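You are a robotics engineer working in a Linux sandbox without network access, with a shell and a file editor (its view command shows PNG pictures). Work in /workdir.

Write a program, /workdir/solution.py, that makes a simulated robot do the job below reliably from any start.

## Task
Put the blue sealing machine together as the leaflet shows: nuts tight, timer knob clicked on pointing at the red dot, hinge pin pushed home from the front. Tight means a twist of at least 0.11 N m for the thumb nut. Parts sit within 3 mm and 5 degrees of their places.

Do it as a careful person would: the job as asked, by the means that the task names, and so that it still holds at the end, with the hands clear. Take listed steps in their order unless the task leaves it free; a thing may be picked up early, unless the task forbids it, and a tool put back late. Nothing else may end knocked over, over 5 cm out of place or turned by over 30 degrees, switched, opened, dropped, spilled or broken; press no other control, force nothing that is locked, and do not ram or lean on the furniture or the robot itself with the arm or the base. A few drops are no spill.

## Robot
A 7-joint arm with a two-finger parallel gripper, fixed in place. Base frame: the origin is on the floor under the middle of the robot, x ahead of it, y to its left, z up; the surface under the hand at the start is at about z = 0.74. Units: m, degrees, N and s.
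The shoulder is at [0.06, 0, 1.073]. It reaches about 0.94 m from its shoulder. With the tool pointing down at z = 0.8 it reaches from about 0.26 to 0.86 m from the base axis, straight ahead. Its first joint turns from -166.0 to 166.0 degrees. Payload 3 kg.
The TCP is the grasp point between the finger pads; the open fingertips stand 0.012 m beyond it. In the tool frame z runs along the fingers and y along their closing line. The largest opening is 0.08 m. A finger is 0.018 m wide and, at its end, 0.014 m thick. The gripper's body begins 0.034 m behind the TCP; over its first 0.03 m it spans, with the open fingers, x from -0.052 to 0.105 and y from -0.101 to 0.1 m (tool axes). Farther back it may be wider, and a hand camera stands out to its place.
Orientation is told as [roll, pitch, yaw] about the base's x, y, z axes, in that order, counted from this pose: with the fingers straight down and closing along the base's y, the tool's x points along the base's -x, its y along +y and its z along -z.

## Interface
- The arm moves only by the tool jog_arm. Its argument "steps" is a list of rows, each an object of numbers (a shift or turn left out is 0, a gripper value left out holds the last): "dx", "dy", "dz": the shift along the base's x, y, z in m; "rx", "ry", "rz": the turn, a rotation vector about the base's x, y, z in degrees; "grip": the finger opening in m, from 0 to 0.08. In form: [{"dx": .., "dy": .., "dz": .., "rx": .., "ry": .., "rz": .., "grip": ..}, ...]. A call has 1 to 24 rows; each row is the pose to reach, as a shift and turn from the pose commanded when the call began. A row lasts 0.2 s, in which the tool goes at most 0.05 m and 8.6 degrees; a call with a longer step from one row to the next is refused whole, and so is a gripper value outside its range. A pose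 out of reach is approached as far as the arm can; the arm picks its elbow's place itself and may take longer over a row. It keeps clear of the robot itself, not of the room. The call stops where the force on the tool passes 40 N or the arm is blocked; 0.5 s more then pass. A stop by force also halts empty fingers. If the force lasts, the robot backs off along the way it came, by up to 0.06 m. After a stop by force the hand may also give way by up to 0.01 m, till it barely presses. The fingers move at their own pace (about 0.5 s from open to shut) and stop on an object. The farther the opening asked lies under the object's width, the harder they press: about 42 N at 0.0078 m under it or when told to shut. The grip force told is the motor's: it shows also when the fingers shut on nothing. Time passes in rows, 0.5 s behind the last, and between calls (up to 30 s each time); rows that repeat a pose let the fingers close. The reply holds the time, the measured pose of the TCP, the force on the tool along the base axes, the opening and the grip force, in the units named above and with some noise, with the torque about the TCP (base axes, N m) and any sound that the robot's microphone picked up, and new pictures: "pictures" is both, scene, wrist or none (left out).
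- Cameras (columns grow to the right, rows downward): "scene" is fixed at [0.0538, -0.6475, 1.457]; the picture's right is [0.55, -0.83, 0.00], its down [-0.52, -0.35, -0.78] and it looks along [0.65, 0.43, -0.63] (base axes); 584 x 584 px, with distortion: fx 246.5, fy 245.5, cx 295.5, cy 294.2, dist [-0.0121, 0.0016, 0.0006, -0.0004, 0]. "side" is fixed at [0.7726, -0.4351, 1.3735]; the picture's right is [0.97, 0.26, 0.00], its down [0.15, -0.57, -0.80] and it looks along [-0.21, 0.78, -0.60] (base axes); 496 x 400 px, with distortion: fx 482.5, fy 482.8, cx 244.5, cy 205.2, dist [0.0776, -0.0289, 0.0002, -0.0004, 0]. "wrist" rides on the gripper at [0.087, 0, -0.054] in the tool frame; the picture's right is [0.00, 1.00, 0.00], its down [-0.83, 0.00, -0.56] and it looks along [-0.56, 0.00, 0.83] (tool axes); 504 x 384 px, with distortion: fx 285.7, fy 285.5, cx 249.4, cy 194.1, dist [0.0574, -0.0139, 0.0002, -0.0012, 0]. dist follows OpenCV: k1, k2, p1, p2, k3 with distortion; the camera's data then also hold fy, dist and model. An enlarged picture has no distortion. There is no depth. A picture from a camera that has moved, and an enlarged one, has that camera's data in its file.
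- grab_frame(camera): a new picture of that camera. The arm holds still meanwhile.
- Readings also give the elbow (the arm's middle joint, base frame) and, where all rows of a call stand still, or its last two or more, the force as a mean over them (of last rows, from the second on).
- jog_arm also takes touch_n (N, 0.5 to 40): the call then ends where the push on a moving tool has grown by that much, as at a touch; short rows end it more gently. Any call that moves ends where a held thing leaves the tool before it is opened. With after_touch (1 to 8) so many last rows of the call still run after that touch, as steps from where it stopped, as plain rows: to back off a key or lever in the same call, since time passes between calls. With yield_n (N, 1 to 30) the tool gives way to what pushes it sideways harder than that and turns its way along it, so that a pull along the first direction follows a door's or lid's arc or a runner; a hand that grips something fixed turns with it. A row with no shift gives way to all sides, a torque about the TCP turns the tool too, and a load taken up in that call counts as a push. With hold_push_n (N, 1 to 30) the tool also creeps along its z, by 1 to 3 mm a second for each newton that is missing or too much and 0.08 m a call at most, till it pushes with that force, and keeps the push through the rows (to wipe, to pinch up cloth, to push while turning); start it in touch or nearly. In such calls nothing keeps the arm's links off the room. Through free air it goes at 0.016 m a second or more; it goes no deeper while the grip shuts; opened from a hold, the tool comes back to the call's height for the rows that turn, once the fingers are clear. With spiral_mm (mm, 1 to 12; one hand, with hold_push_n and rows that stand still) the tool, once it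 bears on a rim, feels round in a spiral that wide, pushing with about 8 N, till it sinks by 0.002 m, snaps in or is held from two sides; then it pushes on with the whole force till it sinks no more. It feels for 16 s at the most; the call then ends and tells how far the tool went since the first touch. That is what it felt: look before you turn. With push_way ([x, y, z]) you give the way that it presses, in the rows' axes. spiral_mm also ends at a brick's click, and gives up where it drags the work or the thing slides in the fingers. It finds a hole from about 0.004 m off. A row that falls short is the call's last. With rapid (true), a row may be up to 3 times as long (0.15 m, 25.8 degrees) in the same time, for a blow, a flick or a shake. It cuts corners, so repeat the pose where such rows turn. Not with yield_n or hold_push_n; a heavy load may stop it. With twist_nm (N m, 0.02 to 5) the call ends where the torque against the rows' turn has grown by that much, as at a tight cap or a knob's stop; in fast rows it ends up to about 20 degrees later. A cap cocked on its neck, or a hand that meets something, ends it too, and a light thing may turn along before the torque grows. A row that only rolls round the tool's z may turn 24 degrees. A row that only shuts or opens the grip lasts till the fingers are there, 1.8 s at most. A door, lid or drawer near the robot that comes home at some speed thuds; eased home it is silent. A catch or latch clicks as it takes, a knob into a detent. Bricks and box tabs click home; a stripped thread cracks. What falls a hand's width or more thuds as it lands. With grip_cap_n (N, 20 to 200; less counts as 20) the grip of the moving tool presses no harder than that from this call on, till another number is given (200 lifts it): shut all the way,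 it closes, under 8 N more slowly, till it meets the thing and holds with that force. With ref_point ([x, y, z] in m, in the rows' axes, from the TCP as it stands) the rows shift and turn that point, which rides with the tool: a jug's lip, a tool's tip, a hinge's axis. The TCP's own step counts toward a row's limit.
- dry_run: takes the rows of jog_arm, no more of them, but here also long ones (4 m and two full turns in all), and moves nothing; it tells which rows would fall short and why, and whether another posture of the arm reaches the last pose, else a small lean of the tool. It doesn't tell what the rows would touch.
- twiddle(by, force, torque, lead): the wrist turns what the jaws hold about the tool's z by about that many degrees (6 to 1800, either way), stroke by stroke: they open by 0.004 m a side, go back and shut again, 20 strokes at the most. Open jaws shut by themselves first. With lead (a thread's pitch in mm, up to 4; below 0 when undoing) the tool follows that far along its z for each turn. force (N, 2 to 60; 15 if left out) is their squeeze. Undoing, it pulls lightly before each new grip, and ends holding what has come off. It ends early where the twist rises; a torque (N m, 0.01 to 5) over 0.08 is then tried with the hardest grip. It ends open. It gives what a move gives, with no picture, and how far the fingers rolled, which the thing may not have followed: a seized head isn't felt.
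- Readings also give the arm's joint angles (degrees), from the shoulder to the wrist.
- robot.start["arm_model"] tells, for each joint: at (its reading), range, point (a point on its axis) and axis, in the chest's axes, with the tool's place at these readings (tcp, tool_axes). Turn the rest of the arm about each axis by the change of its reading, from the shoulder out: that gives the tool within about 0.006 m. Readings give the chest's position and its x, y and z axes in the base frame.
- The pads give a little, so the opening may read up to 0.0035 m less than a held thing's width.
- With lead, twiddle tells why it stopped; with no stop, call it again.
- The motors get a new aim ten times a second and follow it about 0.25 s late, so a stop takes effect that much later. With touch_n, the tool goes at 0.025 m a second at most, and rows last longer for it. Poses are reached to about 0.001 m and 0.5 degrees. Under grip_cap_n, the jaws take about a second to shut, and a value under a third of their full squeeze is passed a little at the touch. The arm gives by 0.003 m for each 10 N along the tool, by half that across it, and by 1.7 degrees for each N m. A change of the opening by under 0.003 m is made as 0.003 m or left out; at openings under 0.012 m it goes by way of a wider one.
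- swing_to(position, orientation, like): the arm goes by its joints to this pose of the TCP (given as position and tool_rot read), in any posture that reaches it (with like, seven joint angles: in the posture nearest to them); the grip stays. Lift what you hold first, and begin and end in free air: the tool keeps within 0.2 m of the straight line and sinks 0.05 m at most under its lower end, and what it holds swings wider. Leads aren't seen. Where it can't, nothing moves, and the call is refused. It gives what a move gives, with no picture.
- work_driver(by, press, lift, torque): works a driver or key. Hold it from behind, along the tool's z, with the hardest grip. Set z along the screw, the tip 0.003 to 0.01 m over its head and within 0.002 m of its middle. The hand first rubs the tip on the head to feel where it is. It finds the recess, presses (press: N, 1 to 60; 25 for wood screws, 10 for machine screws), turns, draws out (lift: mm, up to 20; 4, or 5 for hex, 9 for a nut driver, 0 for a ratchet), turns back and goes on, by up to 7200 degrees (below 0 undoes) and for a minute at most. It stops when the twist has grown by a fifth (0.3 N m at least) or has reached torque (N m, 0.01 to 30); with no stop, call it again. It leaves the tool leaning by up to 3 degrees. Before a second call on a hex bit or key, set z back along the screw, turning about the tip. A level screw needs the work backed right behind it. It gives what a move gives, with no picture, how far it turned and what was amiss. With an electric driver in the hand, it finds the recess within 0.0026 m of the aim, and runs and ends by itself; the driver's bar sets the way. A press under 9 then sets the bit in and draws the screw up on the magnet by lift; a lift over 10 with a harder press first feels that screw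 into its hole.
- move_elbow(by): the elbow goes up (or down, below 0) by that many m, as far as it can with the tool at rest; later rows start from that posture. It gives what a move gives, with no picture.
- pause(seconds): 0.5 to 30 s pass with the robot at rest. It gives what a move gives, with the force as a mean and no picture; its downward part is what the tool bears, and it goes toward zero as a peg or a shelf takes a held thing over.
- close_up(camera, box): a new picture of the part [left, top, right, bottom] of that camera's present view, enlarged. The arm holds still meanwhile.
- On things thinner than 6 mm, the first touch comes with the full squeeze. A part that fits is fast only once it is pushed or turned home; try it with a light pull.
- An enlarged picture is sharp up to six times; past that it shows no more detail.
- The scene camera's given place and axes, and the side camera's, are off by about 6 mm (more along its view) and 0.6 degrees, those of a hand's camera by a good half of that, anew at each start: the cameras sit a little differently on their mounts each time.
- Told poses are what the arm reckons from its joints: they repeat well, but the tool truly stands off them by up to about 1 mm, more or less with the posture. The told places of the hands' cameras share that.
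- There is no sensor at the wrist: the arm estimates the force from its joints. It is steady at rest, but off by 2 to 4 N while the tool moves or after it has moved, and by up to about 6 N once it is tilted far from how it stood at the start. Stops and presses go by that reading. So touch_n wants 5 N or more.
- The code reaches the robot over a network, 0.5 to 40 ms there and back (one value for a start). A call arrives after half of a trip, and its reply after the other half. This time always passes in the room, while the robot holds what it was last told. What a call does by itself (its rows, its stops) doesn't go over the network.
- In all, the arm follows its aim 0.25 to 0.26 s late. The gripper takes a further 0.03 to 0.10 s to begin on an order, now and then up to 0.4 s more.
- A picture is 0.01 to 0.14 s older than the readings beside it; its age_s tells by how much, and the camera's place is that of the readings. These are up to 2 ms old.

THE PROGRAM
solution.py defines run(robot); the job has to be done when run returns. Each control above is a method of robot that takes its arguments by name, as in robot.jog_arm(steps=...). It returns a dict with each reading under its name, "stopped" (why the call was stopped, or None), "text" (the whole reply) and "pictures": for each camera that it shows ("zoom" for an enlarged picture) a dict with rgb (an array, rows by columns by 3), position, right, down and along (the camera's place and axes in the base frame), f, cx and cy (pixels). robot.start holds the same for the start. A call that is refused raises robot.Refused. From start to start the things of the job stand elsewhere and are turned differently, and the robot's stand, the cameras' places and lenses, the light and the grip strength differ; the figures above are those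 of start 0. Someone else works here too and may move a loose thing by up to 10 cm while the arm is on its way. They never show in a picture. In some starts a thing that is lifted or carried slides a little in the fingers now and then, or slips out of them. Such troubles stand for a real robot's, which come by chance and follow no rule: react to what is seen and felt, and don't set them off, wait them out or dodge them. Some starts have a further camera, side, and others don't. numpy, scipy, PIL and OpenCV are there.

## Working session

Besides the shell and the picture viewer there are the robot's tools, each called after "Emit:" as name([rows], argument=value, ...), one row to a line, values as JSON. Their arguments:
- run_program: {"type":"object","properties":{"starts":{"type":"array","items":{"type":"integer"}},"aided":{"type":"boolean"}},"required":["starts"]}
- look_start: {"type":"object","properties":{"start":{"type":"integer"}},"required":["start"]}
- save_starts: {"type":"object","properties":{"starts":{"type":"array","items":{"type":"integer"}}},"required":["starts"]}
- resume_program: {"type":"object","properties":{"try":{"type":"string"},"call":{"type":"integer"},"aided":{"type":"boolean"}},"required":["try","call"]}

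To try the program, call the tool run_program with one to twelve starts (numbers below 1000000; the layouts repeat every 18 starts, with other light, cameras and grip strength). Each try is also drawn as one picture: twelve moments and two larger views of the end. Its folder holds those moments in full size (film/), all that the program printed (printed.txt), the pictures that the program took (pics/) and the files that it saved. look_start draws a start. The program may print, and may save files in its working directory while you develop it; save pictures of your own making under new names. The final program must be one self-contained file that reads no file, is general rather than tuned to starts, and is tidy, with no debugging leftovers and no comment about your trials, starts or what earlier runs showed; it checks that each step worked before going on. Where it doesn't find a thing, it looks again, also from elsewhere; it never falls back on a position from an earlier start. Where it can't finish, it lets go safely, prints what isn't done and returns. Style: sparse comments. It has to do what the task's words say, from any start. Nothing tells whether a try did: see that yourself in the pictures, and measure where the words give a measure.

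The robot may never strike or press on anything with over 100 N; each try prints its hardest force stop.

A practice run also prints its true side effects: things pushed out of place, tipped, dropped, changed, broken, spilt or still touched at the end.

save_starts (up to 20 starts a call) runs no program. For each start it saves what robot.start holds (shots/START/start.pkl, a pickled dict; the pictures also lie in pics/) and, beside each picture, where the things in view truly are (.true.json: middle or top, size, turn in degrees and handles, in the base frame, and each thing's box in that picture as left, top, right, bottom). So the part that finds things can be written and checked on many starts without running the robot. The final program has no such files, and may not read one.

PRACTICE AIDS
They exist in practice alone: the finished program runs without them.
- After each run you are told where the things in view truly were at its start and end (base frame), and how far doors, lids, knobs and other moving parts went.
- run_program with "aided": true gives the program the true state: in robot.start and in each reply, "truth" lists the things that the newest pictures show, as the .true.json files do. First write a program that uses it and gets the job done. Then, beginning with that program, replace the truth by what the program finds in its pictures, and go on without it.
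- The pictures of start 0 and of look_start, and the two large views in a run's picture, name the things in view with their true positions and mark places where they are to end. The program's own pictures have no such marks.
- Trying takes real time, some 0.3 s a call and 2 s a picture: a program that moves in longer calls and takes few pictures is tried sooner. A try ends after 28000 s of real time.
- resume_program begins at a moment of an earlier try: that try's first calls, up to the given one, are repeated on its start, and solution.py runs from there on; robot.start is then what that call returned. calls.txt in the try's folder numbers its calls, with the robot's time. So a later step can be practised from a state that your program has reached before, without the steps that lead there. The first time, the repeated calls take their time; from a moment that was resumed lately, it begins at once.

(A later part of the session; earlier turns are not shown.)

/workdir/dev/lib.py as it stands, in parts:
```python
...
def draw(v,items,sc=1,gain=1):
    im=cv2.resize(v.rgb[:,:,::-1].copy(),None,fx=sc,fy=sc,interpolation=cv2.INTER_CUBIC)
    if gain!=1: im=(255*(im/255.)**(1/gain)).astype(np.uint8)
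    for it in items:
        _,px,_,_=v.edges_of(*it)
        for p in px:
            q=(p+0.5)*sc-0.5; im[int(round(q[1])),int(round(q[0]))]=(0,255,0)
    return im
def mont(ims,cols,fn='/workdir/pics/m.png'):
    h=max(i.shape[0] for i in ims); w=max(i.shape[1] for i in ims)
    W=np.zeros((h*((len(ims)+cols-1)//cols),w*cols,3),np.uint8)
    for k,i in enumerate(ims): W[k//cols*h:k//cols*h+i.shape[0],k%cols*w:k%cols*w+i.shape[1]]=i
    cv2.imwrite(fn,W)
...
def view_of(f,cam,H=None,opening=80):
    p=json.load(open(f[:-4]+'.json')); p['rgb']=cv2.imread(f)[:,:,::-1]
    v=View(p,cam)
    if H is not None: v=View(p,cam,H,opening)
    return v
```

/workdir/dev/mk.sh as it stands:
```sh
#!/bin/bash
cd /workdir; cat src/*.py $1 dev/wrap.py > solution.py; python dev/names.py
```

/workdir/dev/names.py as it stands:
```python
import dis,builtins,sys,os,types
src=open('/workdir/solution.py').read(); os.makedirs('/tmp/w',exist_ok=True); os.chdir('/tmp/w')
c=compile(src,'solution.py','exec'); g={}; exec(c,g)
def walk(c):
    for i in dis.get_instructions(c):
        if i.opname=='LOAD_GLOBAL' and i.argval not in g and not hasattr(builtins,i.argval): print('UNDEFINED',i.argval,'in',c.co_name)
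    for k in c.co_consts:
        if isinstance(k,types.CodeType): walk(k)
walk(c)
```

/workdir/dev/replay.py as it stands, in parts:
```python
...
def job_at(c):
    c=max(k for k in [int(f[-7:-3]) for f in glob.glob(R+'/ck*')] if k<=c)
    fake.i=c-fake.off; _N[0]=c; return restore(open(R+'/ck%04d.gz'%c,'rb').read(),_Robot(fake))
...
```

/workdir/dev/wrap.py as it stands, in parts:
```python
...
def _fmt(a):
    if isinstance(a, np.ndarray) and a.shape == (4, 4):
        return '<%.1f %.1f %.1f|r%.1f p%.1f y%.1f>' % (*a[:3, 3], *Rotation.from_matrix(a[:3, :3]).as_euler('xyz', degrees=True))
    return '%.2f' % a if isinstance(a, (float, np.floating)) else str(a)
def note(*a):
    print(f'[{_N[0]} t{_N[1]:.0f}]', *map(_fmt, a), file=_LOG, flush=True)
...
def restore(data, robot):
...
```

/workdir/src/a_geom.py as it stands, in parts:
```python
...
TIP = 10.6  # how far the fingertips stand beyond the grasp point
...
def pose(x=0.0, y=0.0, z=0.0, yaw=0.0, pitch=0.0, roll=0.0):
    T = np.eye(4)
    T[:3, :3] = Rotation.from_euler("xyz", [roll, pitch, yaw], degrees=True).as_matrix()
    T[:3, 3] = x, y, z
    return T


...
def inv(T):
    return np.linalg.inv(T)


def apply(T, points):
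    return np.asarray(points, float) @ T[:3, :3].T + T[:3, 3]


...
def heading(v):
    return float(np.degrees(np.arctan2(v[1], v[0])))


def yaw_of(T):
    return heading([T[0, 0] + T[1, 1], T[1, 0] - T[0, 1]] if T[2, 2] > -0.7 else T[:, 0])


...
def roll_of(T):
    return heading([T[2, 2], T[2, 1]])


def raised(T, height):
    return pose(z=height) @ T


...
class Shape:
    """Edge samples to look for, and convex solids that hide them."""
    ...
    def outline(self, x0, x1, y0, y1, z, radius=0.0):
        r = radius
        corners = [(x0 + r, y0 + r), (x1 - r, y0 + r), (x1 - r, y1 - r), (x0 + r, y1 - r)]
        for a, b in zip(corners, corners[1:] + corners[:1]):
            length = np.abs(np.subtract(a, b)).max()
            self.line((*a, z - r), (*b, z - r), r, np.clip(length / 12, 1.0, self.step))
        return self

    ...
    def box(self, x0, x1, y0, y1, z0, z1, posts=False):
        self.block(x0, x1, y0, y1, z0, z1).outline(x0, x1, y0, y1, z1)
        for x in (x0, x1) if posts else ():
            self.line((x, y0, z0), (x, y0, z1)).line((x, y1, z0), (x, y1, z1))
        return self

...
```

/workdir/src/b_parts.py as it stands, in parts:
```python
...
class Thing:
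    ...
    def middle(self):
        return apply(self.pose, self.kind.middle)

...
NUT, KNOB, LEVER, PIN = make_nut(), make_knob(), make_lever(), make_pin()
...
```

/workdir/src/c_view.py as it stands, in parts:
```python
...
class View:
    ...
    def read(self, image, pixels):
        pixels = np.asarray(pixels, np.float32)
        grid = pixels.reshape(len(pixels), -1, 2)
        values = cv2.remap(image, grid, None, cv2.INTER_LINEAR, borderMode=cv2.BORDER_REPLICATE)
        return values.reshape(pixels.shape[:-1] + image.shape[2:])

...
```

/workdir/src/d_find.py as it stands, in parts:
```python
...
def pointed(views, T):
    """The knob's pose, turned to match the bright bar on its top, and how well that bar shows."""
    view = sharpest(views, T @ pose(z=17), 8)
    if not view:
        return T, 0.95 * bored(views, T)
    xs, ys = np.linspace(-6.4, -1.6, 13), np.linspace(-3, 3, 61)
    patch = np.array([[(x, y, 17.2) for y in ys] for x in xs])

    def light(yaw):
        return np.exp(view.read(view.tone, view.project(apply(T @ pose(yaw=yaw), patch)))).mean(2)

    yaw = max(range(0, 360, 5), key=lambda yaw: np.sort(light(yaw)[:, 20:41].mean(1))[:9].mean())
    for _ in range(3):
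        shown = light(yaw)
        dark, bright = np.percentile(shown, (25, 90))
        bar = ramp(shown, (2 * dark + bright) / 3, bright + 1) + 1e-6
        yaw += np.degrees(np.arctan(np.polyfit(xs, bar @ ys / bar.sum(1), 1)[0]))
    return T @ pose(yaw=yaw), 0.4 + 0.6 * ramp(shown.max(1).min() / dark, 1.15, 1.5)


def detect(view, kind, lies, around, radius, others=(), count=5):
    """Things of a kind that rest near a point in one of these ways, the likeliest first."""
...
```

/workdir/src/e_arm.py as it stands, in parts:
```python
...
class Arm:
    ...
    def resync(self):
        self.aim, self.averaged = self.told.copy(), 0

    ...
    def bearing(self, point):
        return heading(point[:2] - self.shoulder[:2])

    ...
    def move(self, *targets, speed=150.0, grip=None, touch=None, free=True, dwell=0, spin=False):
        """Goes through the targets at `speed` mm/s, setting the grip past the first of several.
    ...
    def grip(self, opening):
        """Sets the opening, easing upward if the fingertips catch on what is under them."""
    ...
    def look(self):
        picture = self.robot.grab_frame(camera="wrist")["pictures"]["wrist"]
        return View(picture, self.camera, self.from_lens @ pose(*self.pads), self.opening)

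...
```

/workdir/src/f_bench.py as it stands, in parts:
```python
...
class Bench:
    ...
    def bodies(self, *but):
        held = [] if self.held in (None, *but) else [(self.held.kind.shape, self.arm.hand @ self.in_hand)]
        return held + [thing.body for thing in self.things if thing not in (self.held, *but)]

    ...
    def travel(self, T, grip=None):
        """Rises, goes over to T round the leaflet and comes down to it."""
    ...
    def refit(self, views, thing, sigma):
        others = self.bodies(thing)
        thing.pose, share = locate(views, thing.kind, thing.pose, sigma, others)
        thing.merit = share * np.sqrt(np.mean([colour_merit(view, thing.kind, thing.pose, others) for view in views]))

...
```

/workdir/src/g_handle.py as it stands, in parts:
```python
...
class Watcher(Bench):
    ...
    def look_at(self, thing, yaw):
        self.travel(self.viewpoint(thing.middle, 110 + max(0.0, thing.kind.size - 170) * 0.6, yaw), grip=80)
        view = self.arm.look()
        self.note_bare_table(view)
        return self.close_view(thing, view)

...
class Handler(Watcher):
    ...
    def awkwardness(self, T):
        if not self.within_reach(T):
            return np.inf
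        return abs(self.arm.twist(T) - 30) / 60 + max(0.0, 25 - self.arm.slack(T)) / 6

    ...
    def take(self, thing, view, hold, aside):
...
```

```bash
cd /workdir; cat src/f_bench.py | sed -n 1,145p; cat dev/drop1.py; cat dev/res.sh
```

```text
# ---------------------------------------------------------------- the work place

class Bench:
    """Keeps track of where things are, and takes the hand safely among them."""

    CARRY = 135.0
    CLUTTER = 32.0

    def __init__(self, robot):
        self.arm = Arm(robot)
        self.table = TABLE
        self.things, self.base = [], None
        self.walls, self.caution = [], 0.0
        self.held, self.in_hand = None, None
        self.cells = np.dstack(np.meshgrid(*[np.arange(-1100, 1100, 5.0)] * 2))
        self.bare = np.zeros(self.cells.shape[:2], np.uint8)

    def all_of(self, kind):
        return [thing for thing in self.things if thing.kind is kind]

    def bodies(self, *but):
        held = [] if self.held in (None, *but) else [(self.held.kind.shape, self.arm.hand @ self.in_hand)]
        return held + [thing.body for thing in self.things if thing not in (self.held, *but)]

    def note_bare_table(self, view):
        warm, yellow, light = np.moveaxis(hues(view.rgb) - np.float32(view.camera.wood), 2, 0)
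        rough = cv2.morphologyEx(light, cv2.MORPH_GRADIENT, np.ones((3, 3))) > 0.3
        wood = (np.abs(cv2.blur(warm, (3, 3))) + np.abs(cv2.blur(yellow, (3, 3))) < 0.17) & ~rough & view.clear
        points = np.dstack([self.cells, np.full(self.bare.shape, self.table)])
        pixels = view.project(points)
        near = np.linalg.norm(points - view.pose[:3, 3], axis=2) < 700
        bare = pick_pixels(wood, pixels) & view.inside(pixels) & near
        self.bare |= cv2.erode(cv2.medianBlur(np.uint8(bare), 3), np.ones((5, 5)))

    def is_bare(self, points):
        return pick_pixels(self.bare, (points[..., :2] - self.cells[0, 0]) / 5) > 0

    def walls_in(self, views):
        """Straight borders of the table that face the robot, each as an outward normal and an offset."""
        points = np.c_[self.cells.reshape(-1, 2), np.full(self.bare.size, self.table)]
        votes = np.zeros(len(points))
        for view in views:
            seen = np.linalg.norm(points - view.pose[:3, 3], axis=1) < 900
            seen[seen] = view.shows(points[seen], self.bodies(), 4)
            votes[seen] += tint(view, "grey", points[seen]) - 0.4
        points, grey = points[votes != 0, :2] - self.arm.shoulder[:2], votes[votes != 0] > 0
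        walls = []
        while len(walls) < 3:
            lines = []
            for normal in ring(1, 0, 720)[:, :2]:
                distance = (points @ normal).clip(0, 1499).astype(int)
                beyond = [np.bincount(distance[side], minlength=1500)[::-1].cumsum()[::-1] for side in (grey, ~grey)]
                merit = (beyond[0][:-80] - beyond[0][80:] - 3 * beyond[1][:-80])[250:]
                lines.append((merit.max(), normal, 250 + merit.argmax()))
            merit, normal, distance = max(lines, key=lambda line: line[0])
            note('wall',merit,normal,distance+normal@self.arm.shoulder[:2])
            if merit < 450:
                break
            walls.append((normal, distance + normal @ self.arm.shoulder[:2]))
            points, grey = (a[points @ normal < distance - 5] for a in (points, grey))
        return walls

    def room(self, T, cloud, but=()):
        """The least clearance of a cloud of points, carried at T, from the walls, the table and all on it."""
        points, bulky = apply(T, cloud[:, :3]), cloud[:, 3] > 3
        need = cloud[:, 3] + self.caution * bulky
        least = (points[:, 2] - self.table - self.CLUTTER * (bulky & ~self.is_bare(points)) - need).min()
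        for normal, offset in self.walls:
            least = min(least, (offset - points[:, :2] @ normal - need).min())
        for thing in self.things:
            near = np.linalg.norm(points - thing.middle, axis=1) < 0.7 * thing.kind.size + 30
            if thing in (self.held, *but) or not near.any():
                continue
            local = apply(inv(thing.pose), points[near])
            for normals, offsets in thing.kind.shape.solids:
                upper = normals @ thing.pose[2, :3] > -0.3
                least = min(least, ((local @ normals[upper].T - offsets[upper]).max(1) - need[near]).min())
        return least

    def within_reach(self, T, slack=8):
        return self.arm.slack(T) > slack and -100 < self.arm.twist(T) < 190 and self.radius(T) > 260

    def radius(self, T):
        return float(np.linalg.norm(T[:2, 3] - self.arm.shoulder[:2]))

    def drawn_in(self, T, by):
        return pose(*(by * unit(self.arm.shoulder[:2] - T[:2, 3]))) @ T

    def cloud(self):
        cloud = hand_skin(round(self.arm.opening))
        if self.held is None:
            return cloud
        points = apply(self.in_hand, self.held.kind.shape.points[::3])
        return np.vstack([cloud, np.c_[points, np.full(len(points), 3.0)]])

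    def aloft(self, T):
        """The pose above T, drawn in if need be, in which the hand clears everything but the leaflet."""
        lowest = apply(T, self.cloud()[:, :3])[:, 2].min()
        T = raised(T, max(0.0, self.table + self.CARRY - 15 - lowest))
        while self.arm.slack(T) < 6:
            T = self.drawn_in(T, 2)
        return T

    def travel(self, T, grip=None):
        """Rises, goes over to T round the leaflet and comes down to it."""
        arm, cloud = self.arm, self.cloud()
        up, over = self.aloft(arm.goal), self.aloft(T)
        for inward in (0, 50, 100, 170, 250):
            way = [up] + [self.drawn_in(P, min(inward, self.radius(P) - 330)) for P in (up, over) if inward] + [over]
            poses = [P for A, B in zip(way, way[1:]) for P in arm.between(A, B, 100)]
            if min(self.room(P, cloud) for P in poses) > min(3, self.room(up, cloud), self.room(over, cloud)) - 2:
                break
        way = [B for A, B in zip(way, way[1:] + [T]) if max(gap(A, B)) > 0.01]
        arm.move(up, *way or [T], speed=170, grip=grip, dwell=1)

    # ------------------------------------------------------------ looking

    def freed(self, T):
        while self.radius(T) > 300 and (self.arm.slack(T) < 15 or self.room(T, hand_skin(80)) < 5):
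            T = self.drawn_in(T, 8)
        return T

    def lookout(self, bearing, pitch=10, radius=540):
        T = pose(*self.arm.shoulder[:2], self.table + 340, bearing) @ pose(radius, pitch=pitch)
        self.travel(self.freed(T), grip=None if self.held else 80)
        return self.arm.look()

    def viewpoint(self, point, height, yaw):
        """A free pose near the one that shows a point from this height, the camera facing along yaw."""
        T = pose(point[0], point[1], point[2] + height, yaw) @ pose(87 - 0.5 * (height + 54))
        T[2, 3] = max(T[2, 3], self.table + self.CARRY)
        return self.freed(T)

    def sighted(self, views, kind, level, least, radius=420):
        things, lies = [], [raised(kind.lies[0], self.table + level)]
        for view in views:
            eye = view.pose
            ahead = eye[:3, 3] + eye[:3, 2] * min((self.table - eye[2, 3]) / eye[2, 2], 560)
            others = self.bodies(*self.all_of(kind))
            things += detect(view, kind, lies, ahead, radius, others, 7)
        return [thing for thing in distinct(things) if thing.merit > least]

    def refit(self, views, thing, sigma):
_take=Job.take; _dropped=set(); _rng=np.random.default_rng()
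def _t(s,thing,view,hold,aside):
    _take(s,thing,view,hold,aside)
    if len(s.steps) in _dropped: return
    _dropped.add(len(s.steps)); a=s.arm
    up=s.aloft(a.goal); mid=a.between(a.goal,up,10); mid=mid[int(len(mid)*_rng.uniform(.3,.6))]
    try: a.move(mid,up,speed=170,grip=a.opening+4)
    except Trouble: pass
    a.grip(0); raise Trouble('TEST the held thing left the tool')
Job.take=_t
_g=Arm.look
def _l(s):
    if _N[0]>_LIM[0]: raise RuntimeError('too long')
    if _LIM[0]>9000: _LIM[0]=_N[0]+260
    return _g(s)
Arm.look=_l; _LIM=[99999]
#!/bin/bash
# res.sh RUN CALL [NSTEPS] [extra.py]: builds a solution.py that goes on from that checkpoint
cd /workdir; python - <<P > /tmp/res.py
import base64
print("def run(robot):\n    import base64\n    _N[0]=$2\n    j=restore(base64.b64decode(%r), robot); j.steps=j.steps[:${3:-99}]; j.assemble(); j.withdraw()" % base64.b64encode(open('runs/$1/ck%04d.gz' % $2,'rb').read()))
P
cat $4 </dev/null >> /tmp/res.py
dev/mk.sh /tmp/res.py
```

```bash
cd /workdir; cat > /tmp/lev.py <<'P'
RUN='047_start206'
exec(open('/workdir/dev/replay.py').read())
job=job_at(717); cam=job.arm.camera; H=job.arm.from_lens@pose(*job.arm.pads)
job.things=[t for t in job.things if t.kind is not LEVER]
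def V(n,o=80): return view_of(f'/workdir/runs/046_start206/pics/{n}_wrist.png',cam,H,o)
locate=_locate
P
cat > /tmp/t.py <<'P'
exec(open('/tmp/lev.py').read())
print(job.table)
out=[]
for ns,roll,z in (((882,884,886),180,10.5),((781,783,785),90,14.3),((781,783,785),-90,14.3)):
    vs=[V(n) for n in ns]
    lie=pose(z=job.table+z,roll=roll)
    g=[t for v in vs for t in detect(v,LEVER,[lie],np.array([550,270,0]),150,job.bodies(),3)[:1]]
    for t in g: job.refit(vs,t,[2,2,3,8,2,.7])
    t=max(g,key=lambda t:t.merit); print(roll,_fmt(t.pose),t.merit)
    out.append(t.pose)
pickle.dump(out,open('/tmp/levposes.pkl','wb'))
pad=Shape(4).box(65,225,-8,8,-15,-10).outline(65,225,-8,8,-15).box(67,223,-5,5,-20,-15).outline(67,223,-5,5,-20).outline(-10,10,-10,10,-20)
ims=[draw(v,[(LEVER.shape,T,[(pad,T)]),(pad,T,[(LEVER.shape,T)])],2,1.3) for v,T in ((V(886),out[0]),(V(888,44),out[0]),(V(785),out[1]),(V(787,44),out[1]))]
mont(ims,2)
P
python /tmp/t.py
```

```text
741.3126721427506
180 <577.2 407.7 751.5|r179.8 p-0.2 y-102.6> 0.5577943
90 <588.6 404.2 755.5|r90.4 p-0.1 y-102.6> 0.42045692
-90 <588.9 404.3 755.4|r-89.6 p-0.1 y-102.7> 0.7750436
```

View /workdir/pics/m.png

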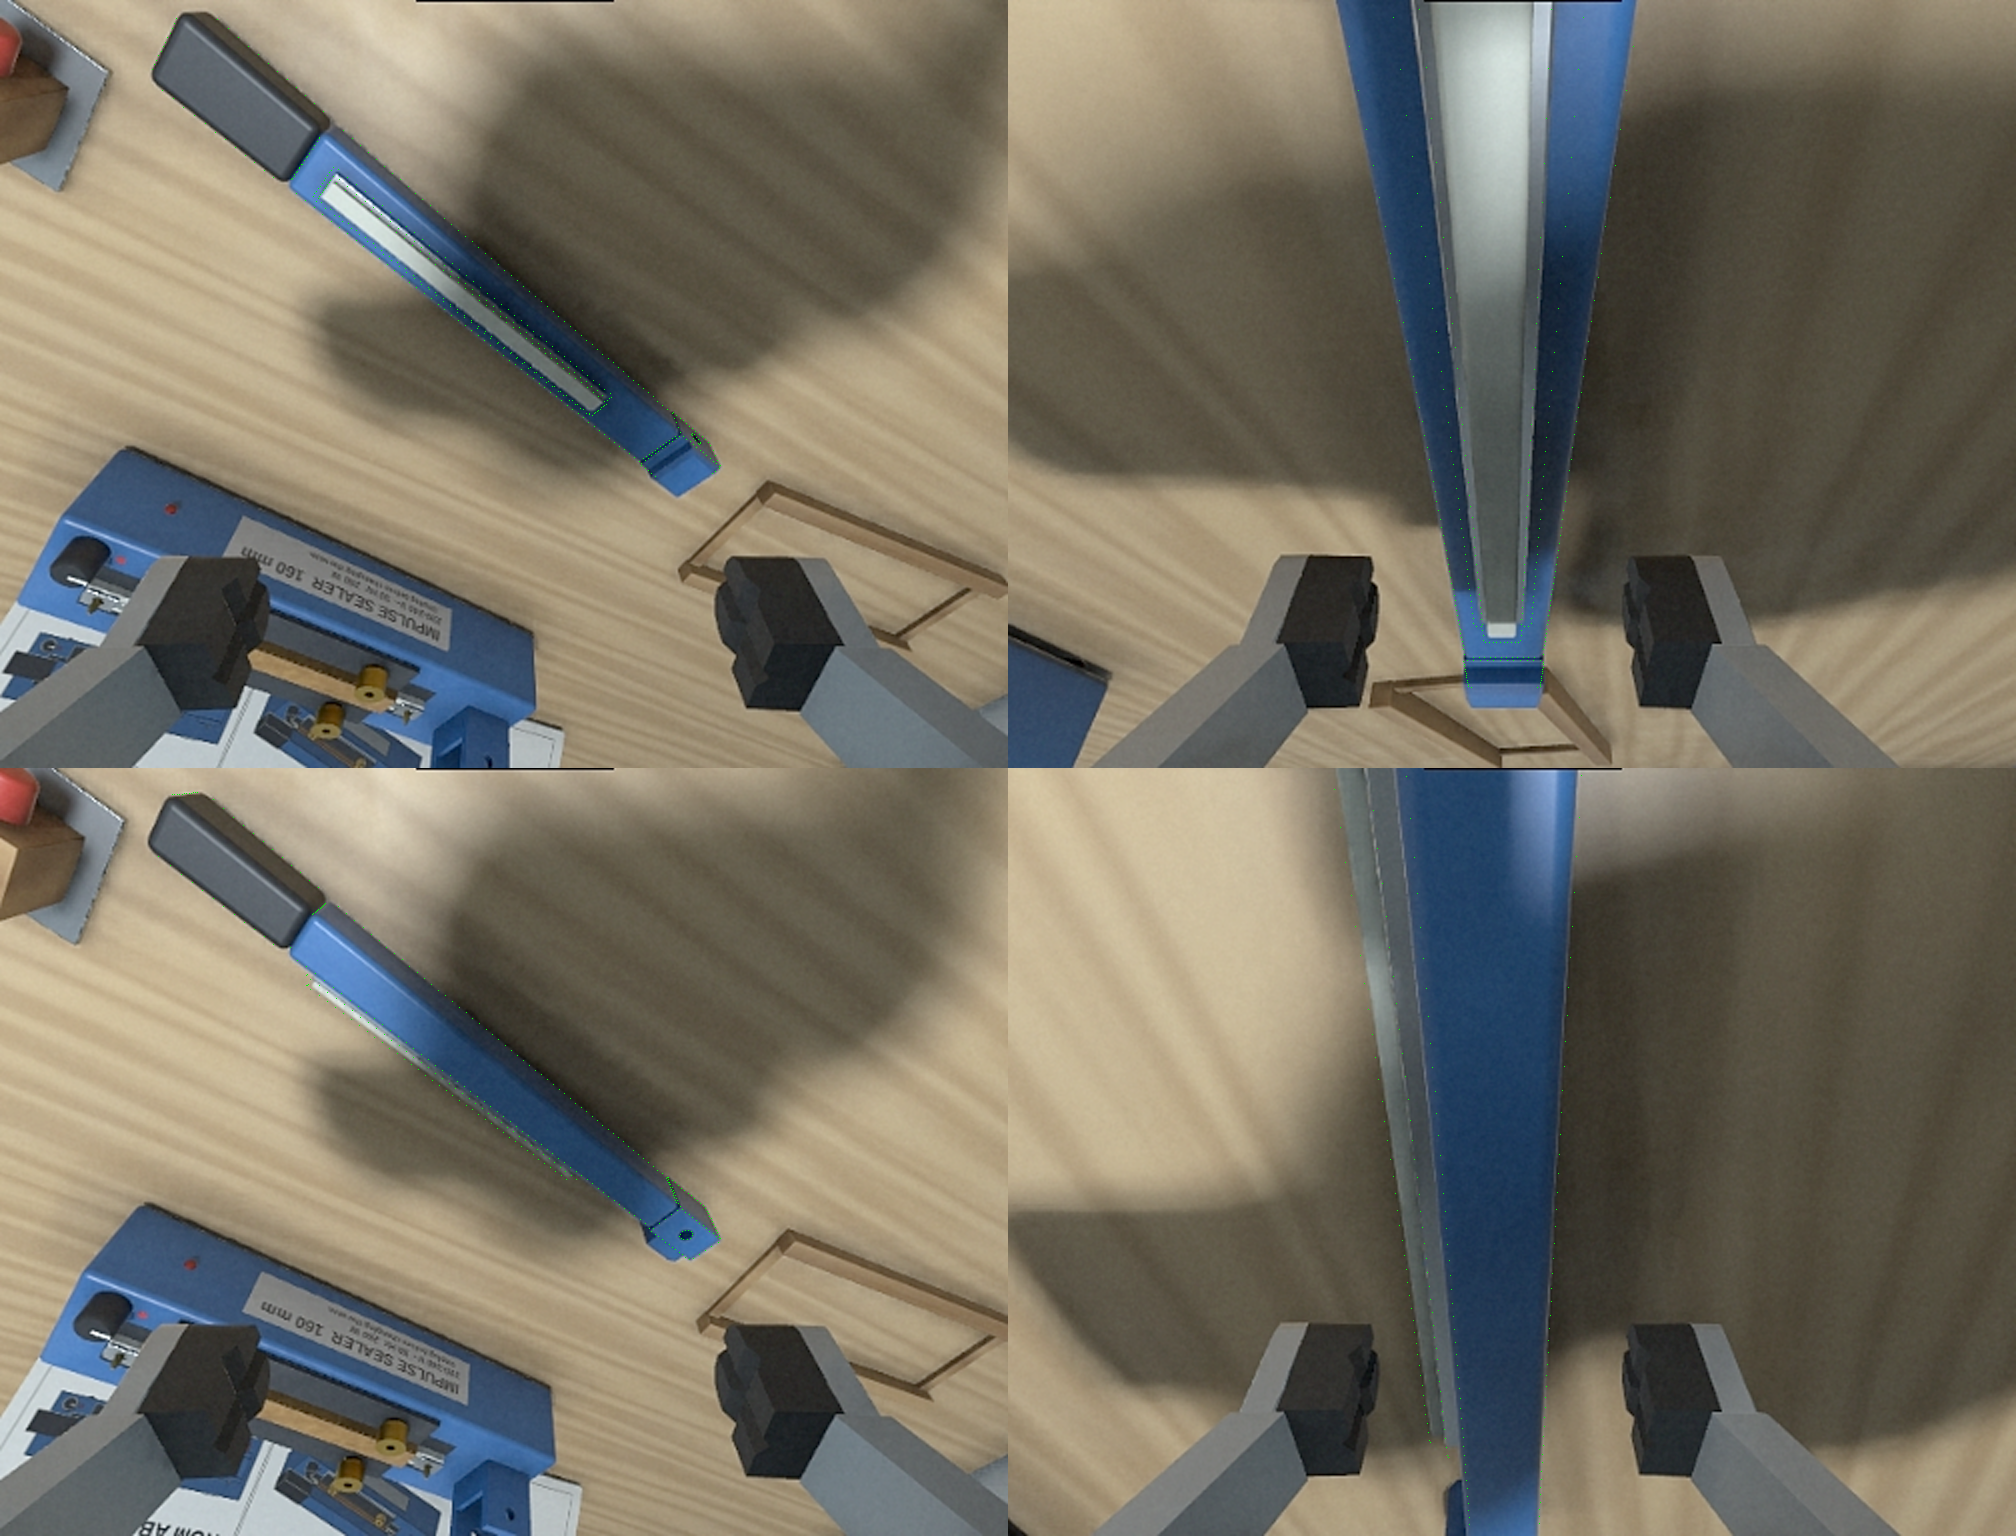

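```bash
cd /workdir; python - <<'P' > /tmp/exp.py
import base64
print("_D=%r"%base64.b64encode(open('runs/047_start206/ck0717.gz','rb').read()))
print('''
def find_lever(j,near):
    vs=[]
    probe=Thing(LEVER,pose(near[0],near[1],j.table+14)@pose(*-LEVER.middle))
    for tw in (-35,55): vs.append(j.look_at(probe,j.arm.bearing(probe.middle)+tw))
    g=[t for v in vs for roll,z in ((0,20),(90,14.3),(-90,14.3),(180,10.5)) for t in detect(v,LEVER,[pose(z=j.table+z,roll=roll)],probe.middle,120,j.bodies(),2)[:1]]
    for t in g: j.refit(vs,t,[2,2,3,8,2,.7])
    t=max(g,key=lambda t:t.merit); note('FOUND',t.pose,t.middle,[round(float(x.merit),2) for x in g]); print(_fmt(t.pose),t.middle,t.merit)
    return t
def roll(j,t,way):
    a=j.arm; F=pose(*t.middle[:2],j.table,heading(t.pose[:3,0])+(0 if way>0 else 180))
    rise=23 if abs(roll_of(t.pose))<135 else 16
    ahead=17 if rise>20 else 13
    tips=[apply(pose(0,ahead,2.5*s,roll=-80*s),[0,-27,rise]) for s in np.linspace(0,1,9)]
    yaw=min((0,180),key=lambda y:j.awkwardness(F@pose(z=40,yaw=y)))
    P=[F@pose(*tip)@pose(0,40,TIP,yaw) for tip in tips]
    start=pose(*-5*F[:3,1])@P[0]
    j.travel(raised(start,25),grip=80); a.move(start,speed=20,touch=7,free=False)
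    for k in range(0,9,2):
        a.move(*P[max(0,k-1):k+1],speed=20,free=False); a.look(); note('roll',k,inv(F)@a.hand,a.force)
    a.move(raised(a.goal,30),speed=60)
    return t.middle+30*F[:3,1]
def run(robot):
    import base64
    j=restore(base64.b64decode(_D),robot); j.arm.take(robot.start); j.arm.resync(); _N[0]=744
    j.things=[t for t in j.things if t.kind is not LEVER]
    near=np.array([550,275,0.])
    for _ in range(4):
        t=find_lever(j,near); r=roll_of(t.pose)
        if abs(r)<20: break
        near=roll(j,t,1 if abs(r)>135 else np.sign(r))
''')
P
dev/mk.sh /tmp/exp.py; grep -n "^TIP\|TIP =" src/a_geom.py
```

```text
15:TIP = 10.6  # how far the fingertips stand beyond the grasp point
```

Emit:
resume_program(try="046_start206", call=744)

```text
start 206: the program ran to its end; ended at 1025 s after 68 calls; force stops 0; side effects: none; picture: runs/048_start206/film.png
truly, at the start (base frame, m): sealer base middle [0.799, 0.281, 0.788], turned -97.0 degrees; insulating bar middle [0.609, 0.618, 0.754], turned 4.0 degrees; heating wire middle [0.615, 0.527, 0.753], turned 4.0 degrees; wire cover middle [0.612, 0.572, 0.756], turned 4.0 degrees; clamp plate middle [0.606, 0.661, 0.753], turned 4.0 degrees; clamp plate middle [0.618, 0.487, 0.753], turned 4.0 degrees; pressing arm middle [0.637, 0.286, 0.755], turned -70.0 degrees; hinge pin middle [0.564, 0.074, 0.767], turned -101.0 degrees; thumb nut middle [0.665, 0.098, 0.747], turned 92.0 degrees; thumb nut middle [0.682, -0.025, 0.747], turned 137.0 degrees; thumb nut middle [0.723, 0.076, 0.747], turned 102.0 degrees; thumb nut middle [0.626, 0.106, 0.747], turned 103.0 degrees; timer knob middle [0.822, 0.041, 0.748], turned -9.0 degrees
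truly, at the end (base frame, m): sealer base middle [0.793, 0.281, 0.788], turned -98.0 degrees; insulating bar middle [0.79, 0.261, 0.8], turned 82.0 degrees; heating wire middle [0.79, 0.262, 0.804], turned 82.0 degrees; wire cover middle [0.79, 0.262, 0.802], turned 82.0 degrees; clamp plate middle [0.765, 0.264, 0.801], turned 82.0 degrees; clamp plate middle [0.815, 0.257, 0.801], turned 82.0 degrees; pressing arm middle [0.568, 0.271, 0.755], turned -102.0 degrees; hinge pin middle [0.564, 0.074, 0.767], turned -101.0 degrees; thumb nut middle [0.773, 0.319, 0.81], turned 55.0 degrees; thumb nut middle [0.823, 0.312, 0.81], turned 148.0 degrees; thumb nut middle [0.758, 0.21, 0.81], turned 72.0 degrees; thumb nut middle [0.808, 0.203, 0.81], turned 75.0 degrees; timer knob middle [0.746, 0.155, 0.807], turned -96.0 degrees; pin block middle [0.564, 0.073, 0.761], turned -101.0 degrees; parts rest middle [0.612, 0.573, 0.746], turned -86.0 degrees; sealer leaflet middle [0.974, 0.319, 0.873], turned -90.0 degrees
<577.2 407.5 751.3|r179.7 p-0.4 y-102.6> [547.76 275.96 752.38] 0.41401902
<581.8 406.4 751.8|r-179.3 p-0.2 y-102.6> [552.43 274.88 752.44] 0.38223913
<585.6 405.9 751.4|r-179.8 p-0.2 y-102.3> [556.84 274.2  752.17] 0.33243763
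<590.1 404.9 751.3|r-179.6 p-0.3 y-102.2> [561.58 273.14 752.2 ] 0.4087586
```

```bash
cd /workdir; grep "roll\|FOUND" runs/048_start206/log.txt | head -14; cat > /tmp/mm.py <<'P'
import cv2,numpy as np,glob,sys
fs=sorted(glob.glob(f'runs/{sys.argv[1]}/pics/*_wrist.png'),key=lambda p:int(p.split('/')[-1].split('_')[0]))
print(len(fs)); fs=fs[int(sys.argv[2]):int(sys.argv[3]) or None]
ims=[]
for n in fs:
    im=cv2.imread(n); im=cv2.resize(im,(420,320)); cv2.putText(im,n.split('/')[-1],(5,18),0,0.6,(0,255,255),2); ims.append(im)
ims+=[0*ims[0]]*(-len(ims)%3)
cv2.imwrite('pics/m.png',np.vstack([np.hstack(ims[i:i+3]) for i in range(0,len(ims),3)]))
P
python /tmp/mm.py 048_start206 -6 0
```

```text
[748 t930] FOUND <577.2 407.5 751.3|r179.7 p-0.4 y-102.6> [547.76 275.96 752.38] [0.3, 0.28, 0.1, 0.41, 0.05, 0.03, 0.14, 0.06]
[752 t940] roll 0 <0.7 25.9 26.8|r-0.1 p0.0 y-180.0> [-1.5  1.5  0.7]
[754 t942] roll 2 <-0.1 33.2 35.9|r-0.1 p0.0 y-180.0> [-1.3  1.4  0.6]
[756 t943] roll 4 <0.2 42.4 41.7|r-0.1 p0.0 y-180.0> [-1.2  1.3  0.6]
[758 t944] roll 6 <0.0 53.2 43.7|r0.0 p0.0 y-180.0> [-0.7  1.8  0.9]
[760 t946] roll 8 <-0.1 63.6 42.5|r0.0 p0.0 y-180.0> [-2.4  1.6 -1.9]
[765 t955] FOUND <581.8 406.4 751.8|r-179.3 p-0.2 y-102.6> [552.43 274.88 752.44] [0.3, 0.31, 0.34, 0.38, 0.32, 0.0, 0.19, 0.38]
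[769 t966] roll 0 <0.1 25.9 26.1|r0.1 p0.1 y-179.7> [-1.1  2.   1.4]
[771 t968] roll 2 <0.2 33.3 35.2|r0.1 p0.1 y-179.7> [-1.5  2.   0.5]
[773 t969] roll 4 <0.5 43.0 41.8|r0.1 p0.1 y-179.7> [-0.9  0.1  0.6]
[775 t970] roll 6 <-0.2 53.2 44.0|r0.1 p0.1 y-179.7> [-1.3  1.1 -0.3]
[777 t972] roll 8 <0.5 64.4 42.8|r0.1 p0.1 y-179.7> [-1.4  1.9  0.9]
[782 t981] FOUND <585.6 405.9 751.4|r-179.8 p-0.2 y-102.3> [556.84 274.2  752.17] [0.32, 0.18, 0.29, 0.33, 0.32, 0.05, 0.3, 0.14]
[786 t993] roll 0 <0.2 26.3 26.6|r0.1 p-0.3 y-179.8> [-1.6  1.3  1.4]
28
```

View /workdir/pics/m.png

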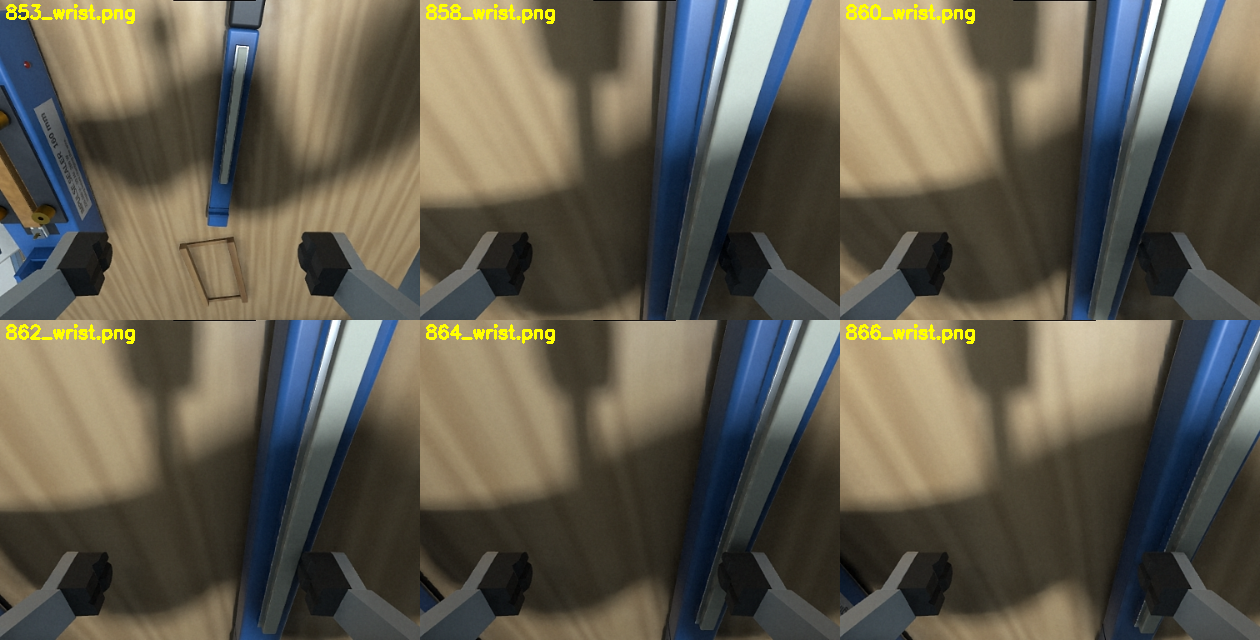

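```bash
cd /workdir; python - <<'P'
s=open('/tmp/exp.py').read()
s=s.replace("    yaw=min((0,180)","""    if rise==16: tips=[(0,u,h) for u,h in zip(np.linspace(-7,33,9),(22,23,25,27,28,29,29,29,29))]
    else: tips=[(0,u,h) for u,h in zip(np.linspace(-10,38,9),(20,22,24,26,28,29,30,30,30))]
    yaw=min((0,180)""").replace("range(4):","range(3):")
open('/tmp/exp.py','w').write(s)
P
dev/mk.sh /tmp/exp.py
```

```text
(no output)
```

Emit:
resume_program(try="046_start206", call=744)

```text
start 206: the program ran to its end; ended at 999 s after 51 calls; force stops 0; side effects: none; picture: runs/049_start206/film.png
truly, at the start (base frame, m): sealer base middle [0.799, 0.281, 0.788], turned -97.0 degrees; insulating bar middle [0.609, 0.618, 0.754], turned 4.0 degrees; heating wire middle [0.615, 0.527, 0.753], turned 4.0 degrees; wire cover middle [0.612, 0.572, 0.756], turned 4.0 degrees; clamp plate middle [0.606, 0.661, 0.753], turned 4.0 degrees; clamp plate middle [0.618, 0.487, 0.753], turned 4.0 degrees; pressing arm middle [0.637, 0.286, 0.755], turned -70.0 degrees; hinge pin middle [0.564, 0.074, 0.767], turned -101.0 degrees; thumb nut middle [0.665, 0.098, 0.747], turned 92.0 degrees; thumb nut middle [0.682, -0.025, 0.747], turned 137.0 degrees; thumb nut middle [0.723, 0.076, 0.747], turned 102.0 degrees; thumb nut middle [0.626, 0.106, 0.747], turned 103.0 degrees; timer knob middle [0.822, 0.041, 0.748], turned -9.0 degrees
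truly, at the end (base frame, m): sealer base middle [0.794, 0.281, 0.788], turned -98.0 degrees; insulating bar middle [0.791, 0.261, 0.8], turned 82.0 degrees; heating wire middle [0.791, 0.261, 0.804], turned 82.0 degrees; wire cover middle [0.791, 0.262, 0.802], turned 82.0 degrees; clamp plate middle [0.766, 0.264, 0.801], turned 82.0 degrees; clamp plate middle [0.816, 0.257, 0.801], turned 83.0 degrees; pressing arm middle [0.652, 0.253, 0.755], turned -102.0 degrees; hinge pin middle [0.564, 0.074, 0.767], turned -101.0 degrees; thumb nut middle [0.774, 0.319, 0.81], turned 55.0 degrees; thumb nut middle [0.824, 0.312, 0.81], turned 148.0 degrees; thumb nut middle [0.759, 0.21, 0.81], turned 72.0 degrees; thumb nut middle [0.81, 0.203, 0.81], turned 76.0 degrees; timer knob middle [0.748, 0.155, 0.807], turned -96.0 degrees; pin block middle [0.564, 0.073, 0.761], turned -101.0 degrees; sealer leaflet middle [0.974, 0.319, 0.873], turned -90.0 degrees; parts rest middle [0.612, 0.573, 0.746], turned -86.0 degrees
<577.1 407.4 751.3|r179.8 p-0.3 y-102.6> [547.76 275.86 752.37] 0.4302395
<612.5 400.1 751.2|r179.4 p-0.4 y-102.5> [583.33 268.52 752.28] 0.4001276
<648.0 392.5 751.2|r179.4 p-0.3 y-102.3> [619.32 260.79 752.18] 0.46630937
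```

```bash
cd /workdir; grep "roll\|FOUND" runs/049_start206/log.txt | head -24; python /tmp/mm.py 049_start206 2 14
```

```text
[748 t930] FOUND <577.1 407.4 751.3|r179.8 p-0.3 y-102.6> [547.76 275.86 752.37] [0.32, 0.23, 0.05, 0.43, 0.06, 0.03, 0.0, 0.07]
[752 t941] roll 0 <-0.4 33.0 32.8|r0.0 p-0.3 y-179.9> [-0.8  0.9  0.1]
[754 t942] roll 2 <-0.2 43.6 35.5|r0.0 p-0.3 y-179.8> [-3.   0.3  1.7]
[756 t944] roll 4 <0.5 52.8 38.4|r0.0 p-0.3 y-179.9> [-1.8  3.   1. ]
[758 t945] roll 6 <-0.2 63.4 39.8|r0.0 p-0.3 y-179.9> [-1.6  2.9  0.3]
[760 t946] roll 8 <0.3 73.2 39.7|r0.0 p-0.3 y-179.8> [-1.9  1.7  1. ]
[765 t956] FOUND <612.5 400.1 751.2|r179.4 p-0.4 y-102.5> [583.33 268.52 752.28] [0.28, 0.34, 0.05, 0.4, 0.11, 0.07, 0.16, 0.4]
[769 t966] roll 0 <-0.1 33.1 32.7|r-0.1 p0.0 y-179.8> [-0.3  1.6  1.8]
[771 t968] roll 2 <0.4 43.2 35.6|r-0.2 p0.0 y-179.8> [-1.9  1.7  0.4]
[773 t969] roll 4 <0.1 53.2 38.4|r-0.1 p0.0 y-179.8> [-1.7  1.6  0.7]
[775 t970] roll 6 <0.3 63.5 39.8|r-0.2 p0.0 y-179.9> [-1.5  1.4 -0.4]
[777 t972] roll 8 <-0.3 73.4 39.8|r-0.2 p0.0 y-179.8> [-1.4  0.6  0.1]
[782 t981] FOUND <648.0 392.5 751.2|r179.4 p-0.3 y-102.3> [619.32 260.79 752.18] [0.38, 0.41, 0.06, 0.47, 0.05, 0.04, 0.0, 0.08]
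[786 t992] roll 0 <0.8 33.3 32.5|r0.1 p-0.1 y-179.9> [-1.9  1.3 -1.1]
[788 t993] roll 2 <-0.5 42.8 35.5|r0.1 p-0.1 y-179.9> [-1.8  0.6  0. ]
[790 t995] roll 4 <-0.8 53.5 40.0|r-0.5 p0.0 y-179.9> [-2.6  3.3  3.6]
[792 t996] roll 6 <-0.7 62.9 40.3|r-0.5 p-0.1 y179.8> [-3.9  2.9  4.3]
[794 t997] roll 8 <-0.2 67.5 40.7|r-0.8 p-0.2 y179.9> [-20.    1.   10.2]
21
```

View /workdir/pics/m.png

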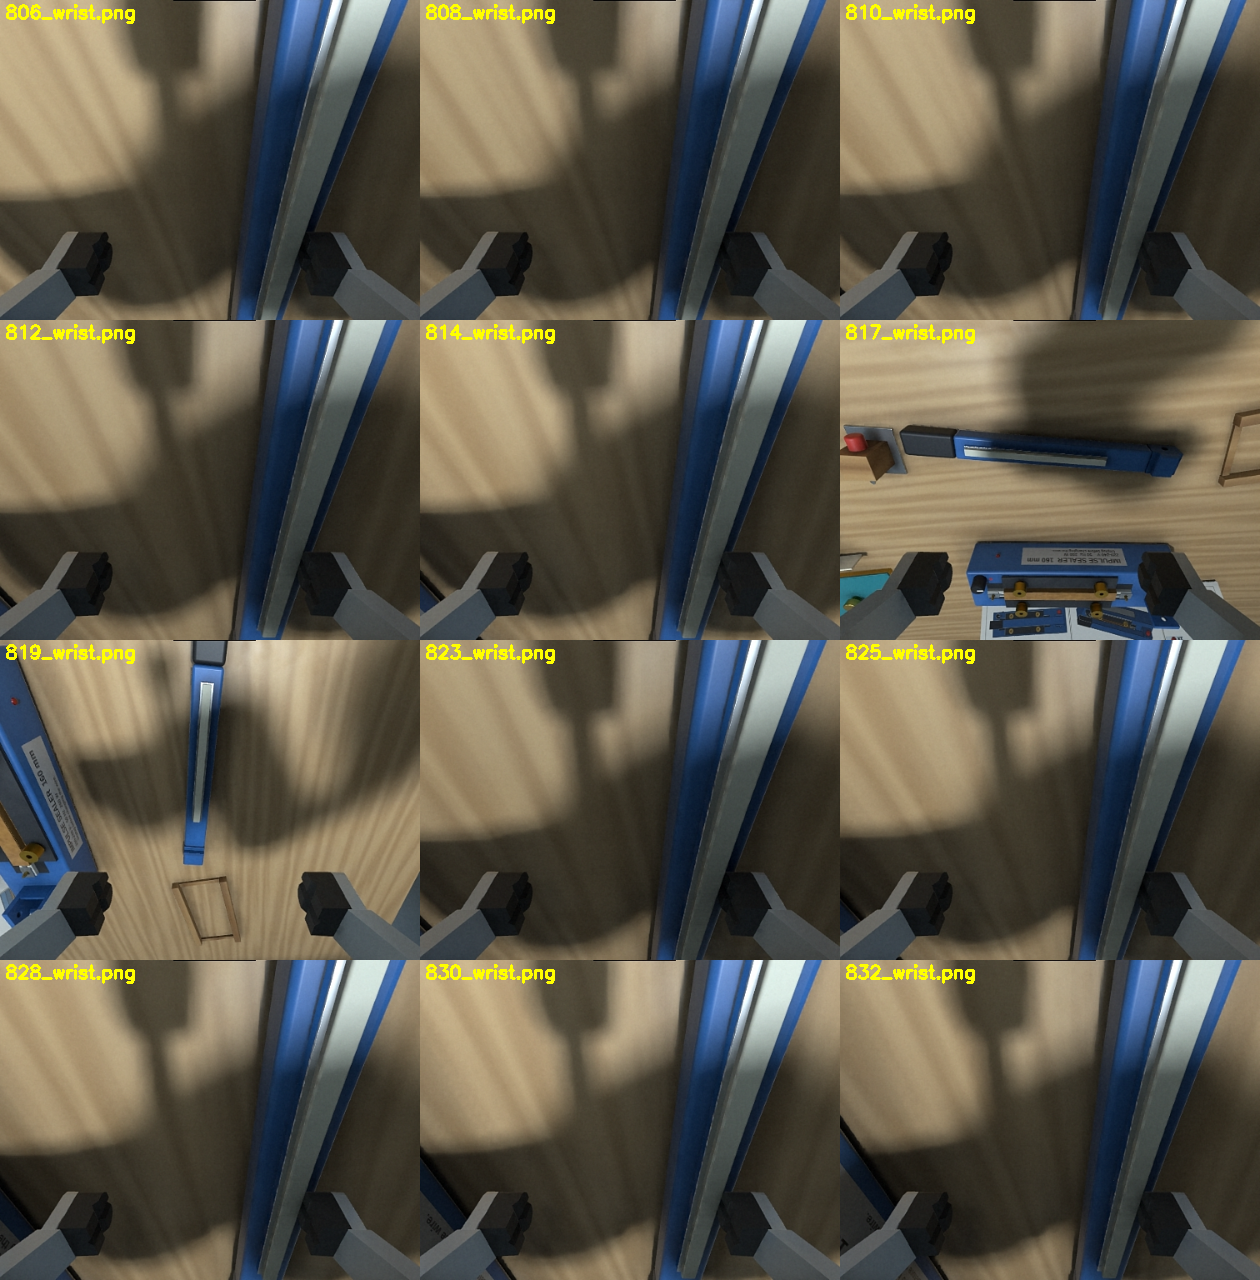

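```bash
cd /workdir; python - <<'P'
s=open('/tmp/exp.py').read()
a=s.index("def roll(j"); b=s.index("def run(robot)")
s=s[:a]+'''def roll(j,t,way):
    a=j.arm; F=pose(*t.middle[:2],j.table,heading(t.pose[:3,0]))
    F=min((F,F@pose(yaw=180)),key=lambda T:j.awkwardness(raised(T,30)))
    side=abs(roll_of(t.pose))<135
    s=-np.sign(F[:3,1]@t.pose[:3,2]) if side else -np.sign(F[0,1])
    G=F@pose(0,4.7*s*side,12+TIP)
    j.travel(raised(G,35),grip=46); a.move(G,speed=30,touch=7,free=False); a.grip(0)
    j.held=t; j.things.append(t); j.in_hand=inv(a.hand)@t.pose; note('roll grip',a.opening,j.in_hand)
    w=a.opening+0.9
    pivot=apply(j.in_hand,LEVER.middle)+[0,15*s,-14 if side else -10.5]
    place=pose(540,290,j.table,yaw_of(F)) if F[0,1]*s<0 else pose(500,290,j.table,yaw_of(F))
    TH=27
    start=pose(roll=-s*TH)@pose(*-pivot); tip=np.array([0,-s*w/2,-TIP])-pivot
    j.travel(place@raised(start,18)); a.move(place@raised(start,1.5),speed=12,touch=6,free=False); a.look(); note('roll down',inv(place@start)@a.hand,a.force)
    for phi,d in zip((31,36,42,50,60,70,80),(3,7,11,14,14,14,14)):
        T=place@pose(*apply(pose(roll=-s*phi),tip)-apply(pose(roll=-s*TH),tip))@start@pose(y=s*d/2)
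        a.move(T,speed=20,grip=w+d,free=False); note('roll',phi,inv(T)@a.hand,a.force,a.opening)
        if phi not in (36,70): a.look()
    j.held=None; j.things.remove(t)
    a.move(raised(a.goal,40),speed=60)
    return place[:3,3]
'''+s[b:]
open('/tmp/exp.py','w').write(s.replace("abs(r)<20","abs(r)<60").replace("(0,20),(90","(0,20),(33,20),(-33,20),(90"))
P
dev/mk.sh /tmp/exp.py
```

```text
(no output)
```

Emit:
resume_program(try="046_start206", call=744)

```text
start 206: the program ran to its end; ended at 1029 s after 69 calls; force stops 0; side effects: none; picture: runs/050_start206/film.png
truly, at the start (base frame, m): sealer base middle [0.799, 0.281, 0.788], turned -97.0 degrees; insulating bar middle [0.609, 0.618, 0.754], turned 4.0 degrees; heating wire middle [0.615, 0.527, 0.753], turned 4.0 degrees; wire cover middle [0.612, 0.572, 0.756], turned 4.0 degrees; clamp plate middle [0.606, 0.661, 0.753], turned 4.0 degrees; clamp plate middle [0.618, 0.487, 0.753], turned 4.0 degrees; pressing arm middle [0.637, 0.286, 0.755], turned -70.0 degrees; hinge pin middle [0.564, 0.074, 0.767], turned -101.0 degrees; thumb nut middle [0.665, 0.098, 0.747], turned 92.0 degrees; thumb nut middle [0.682, -0.025, 0.747], turned 137.0 degrees; thumb nut middle [0.723, 0.076, 0.747], turned 102.0 degrees; thumb nut middle [0.626, 0.106, 0.747], turned 103.0 degrees; timer knob middle [0.822, 0.041, 0.748], turned -9.0 degrees
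truly, at the end (base frame, m): sealer base middle [0.793, 0.281, 0.788], turned -98.0 degrees; insulating bar middle [0.79, 0.261, 0.8], turned 82.0 degrees; heating wire middle [0.79, 0.262, 0.804], turned 82.0 degrees; wire cover middle [0.79, 0.262, 0.802], turned 82.0 degrees; clamp plate middle [0.765, 0.264, 0.801], turned 82.0 degrees; clamp plate middle [0.815, 0.257, 0.801], turned 82.0 degrees; pressing arm middle [0.545, 0.289, 0.755], turned -103.0 degrees; hinge pin middle [0.564, 0.074, 0.767], turned -101.0 degrees; thumb nut middle [0.773, 0.319, 0.81], turned 55.0 degrees; thumb nut middle [0.823, 0.312, 0.81], turned 148.0 degrees; thumb nut middle [0.758, 0.21, 0.81], turned 72.0 degrees; thumb nut middle [0.808, 0.203, 0.81], turned 75.0 degrees; timer knob middle [0.746, 0.155, 0.807], turned -96.0 degrees; pin block middle [0.564, 0.073, 0.761], turned -101.0 degrees; parts rest middle [0.612, 0.573, 0.746], turned -86.0 degrees; tartlet insert middle [0.575, -0.116, 0.751], turned -91.0 degrees
<577.1 407.5 751.3|r179.0 p-0.4 y-102.6> [547.7  275.93 752.41] 0.42324516
<578.1 420.8 751.5|r179.7 p-0.2 y-102.4> [549.16 289.15 752.26] 0.47164553
<575.4 420.2 751.7|r-179.1 p-0.2 y-102.7> [545.81 288.69 752.47] 0.4112998
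```

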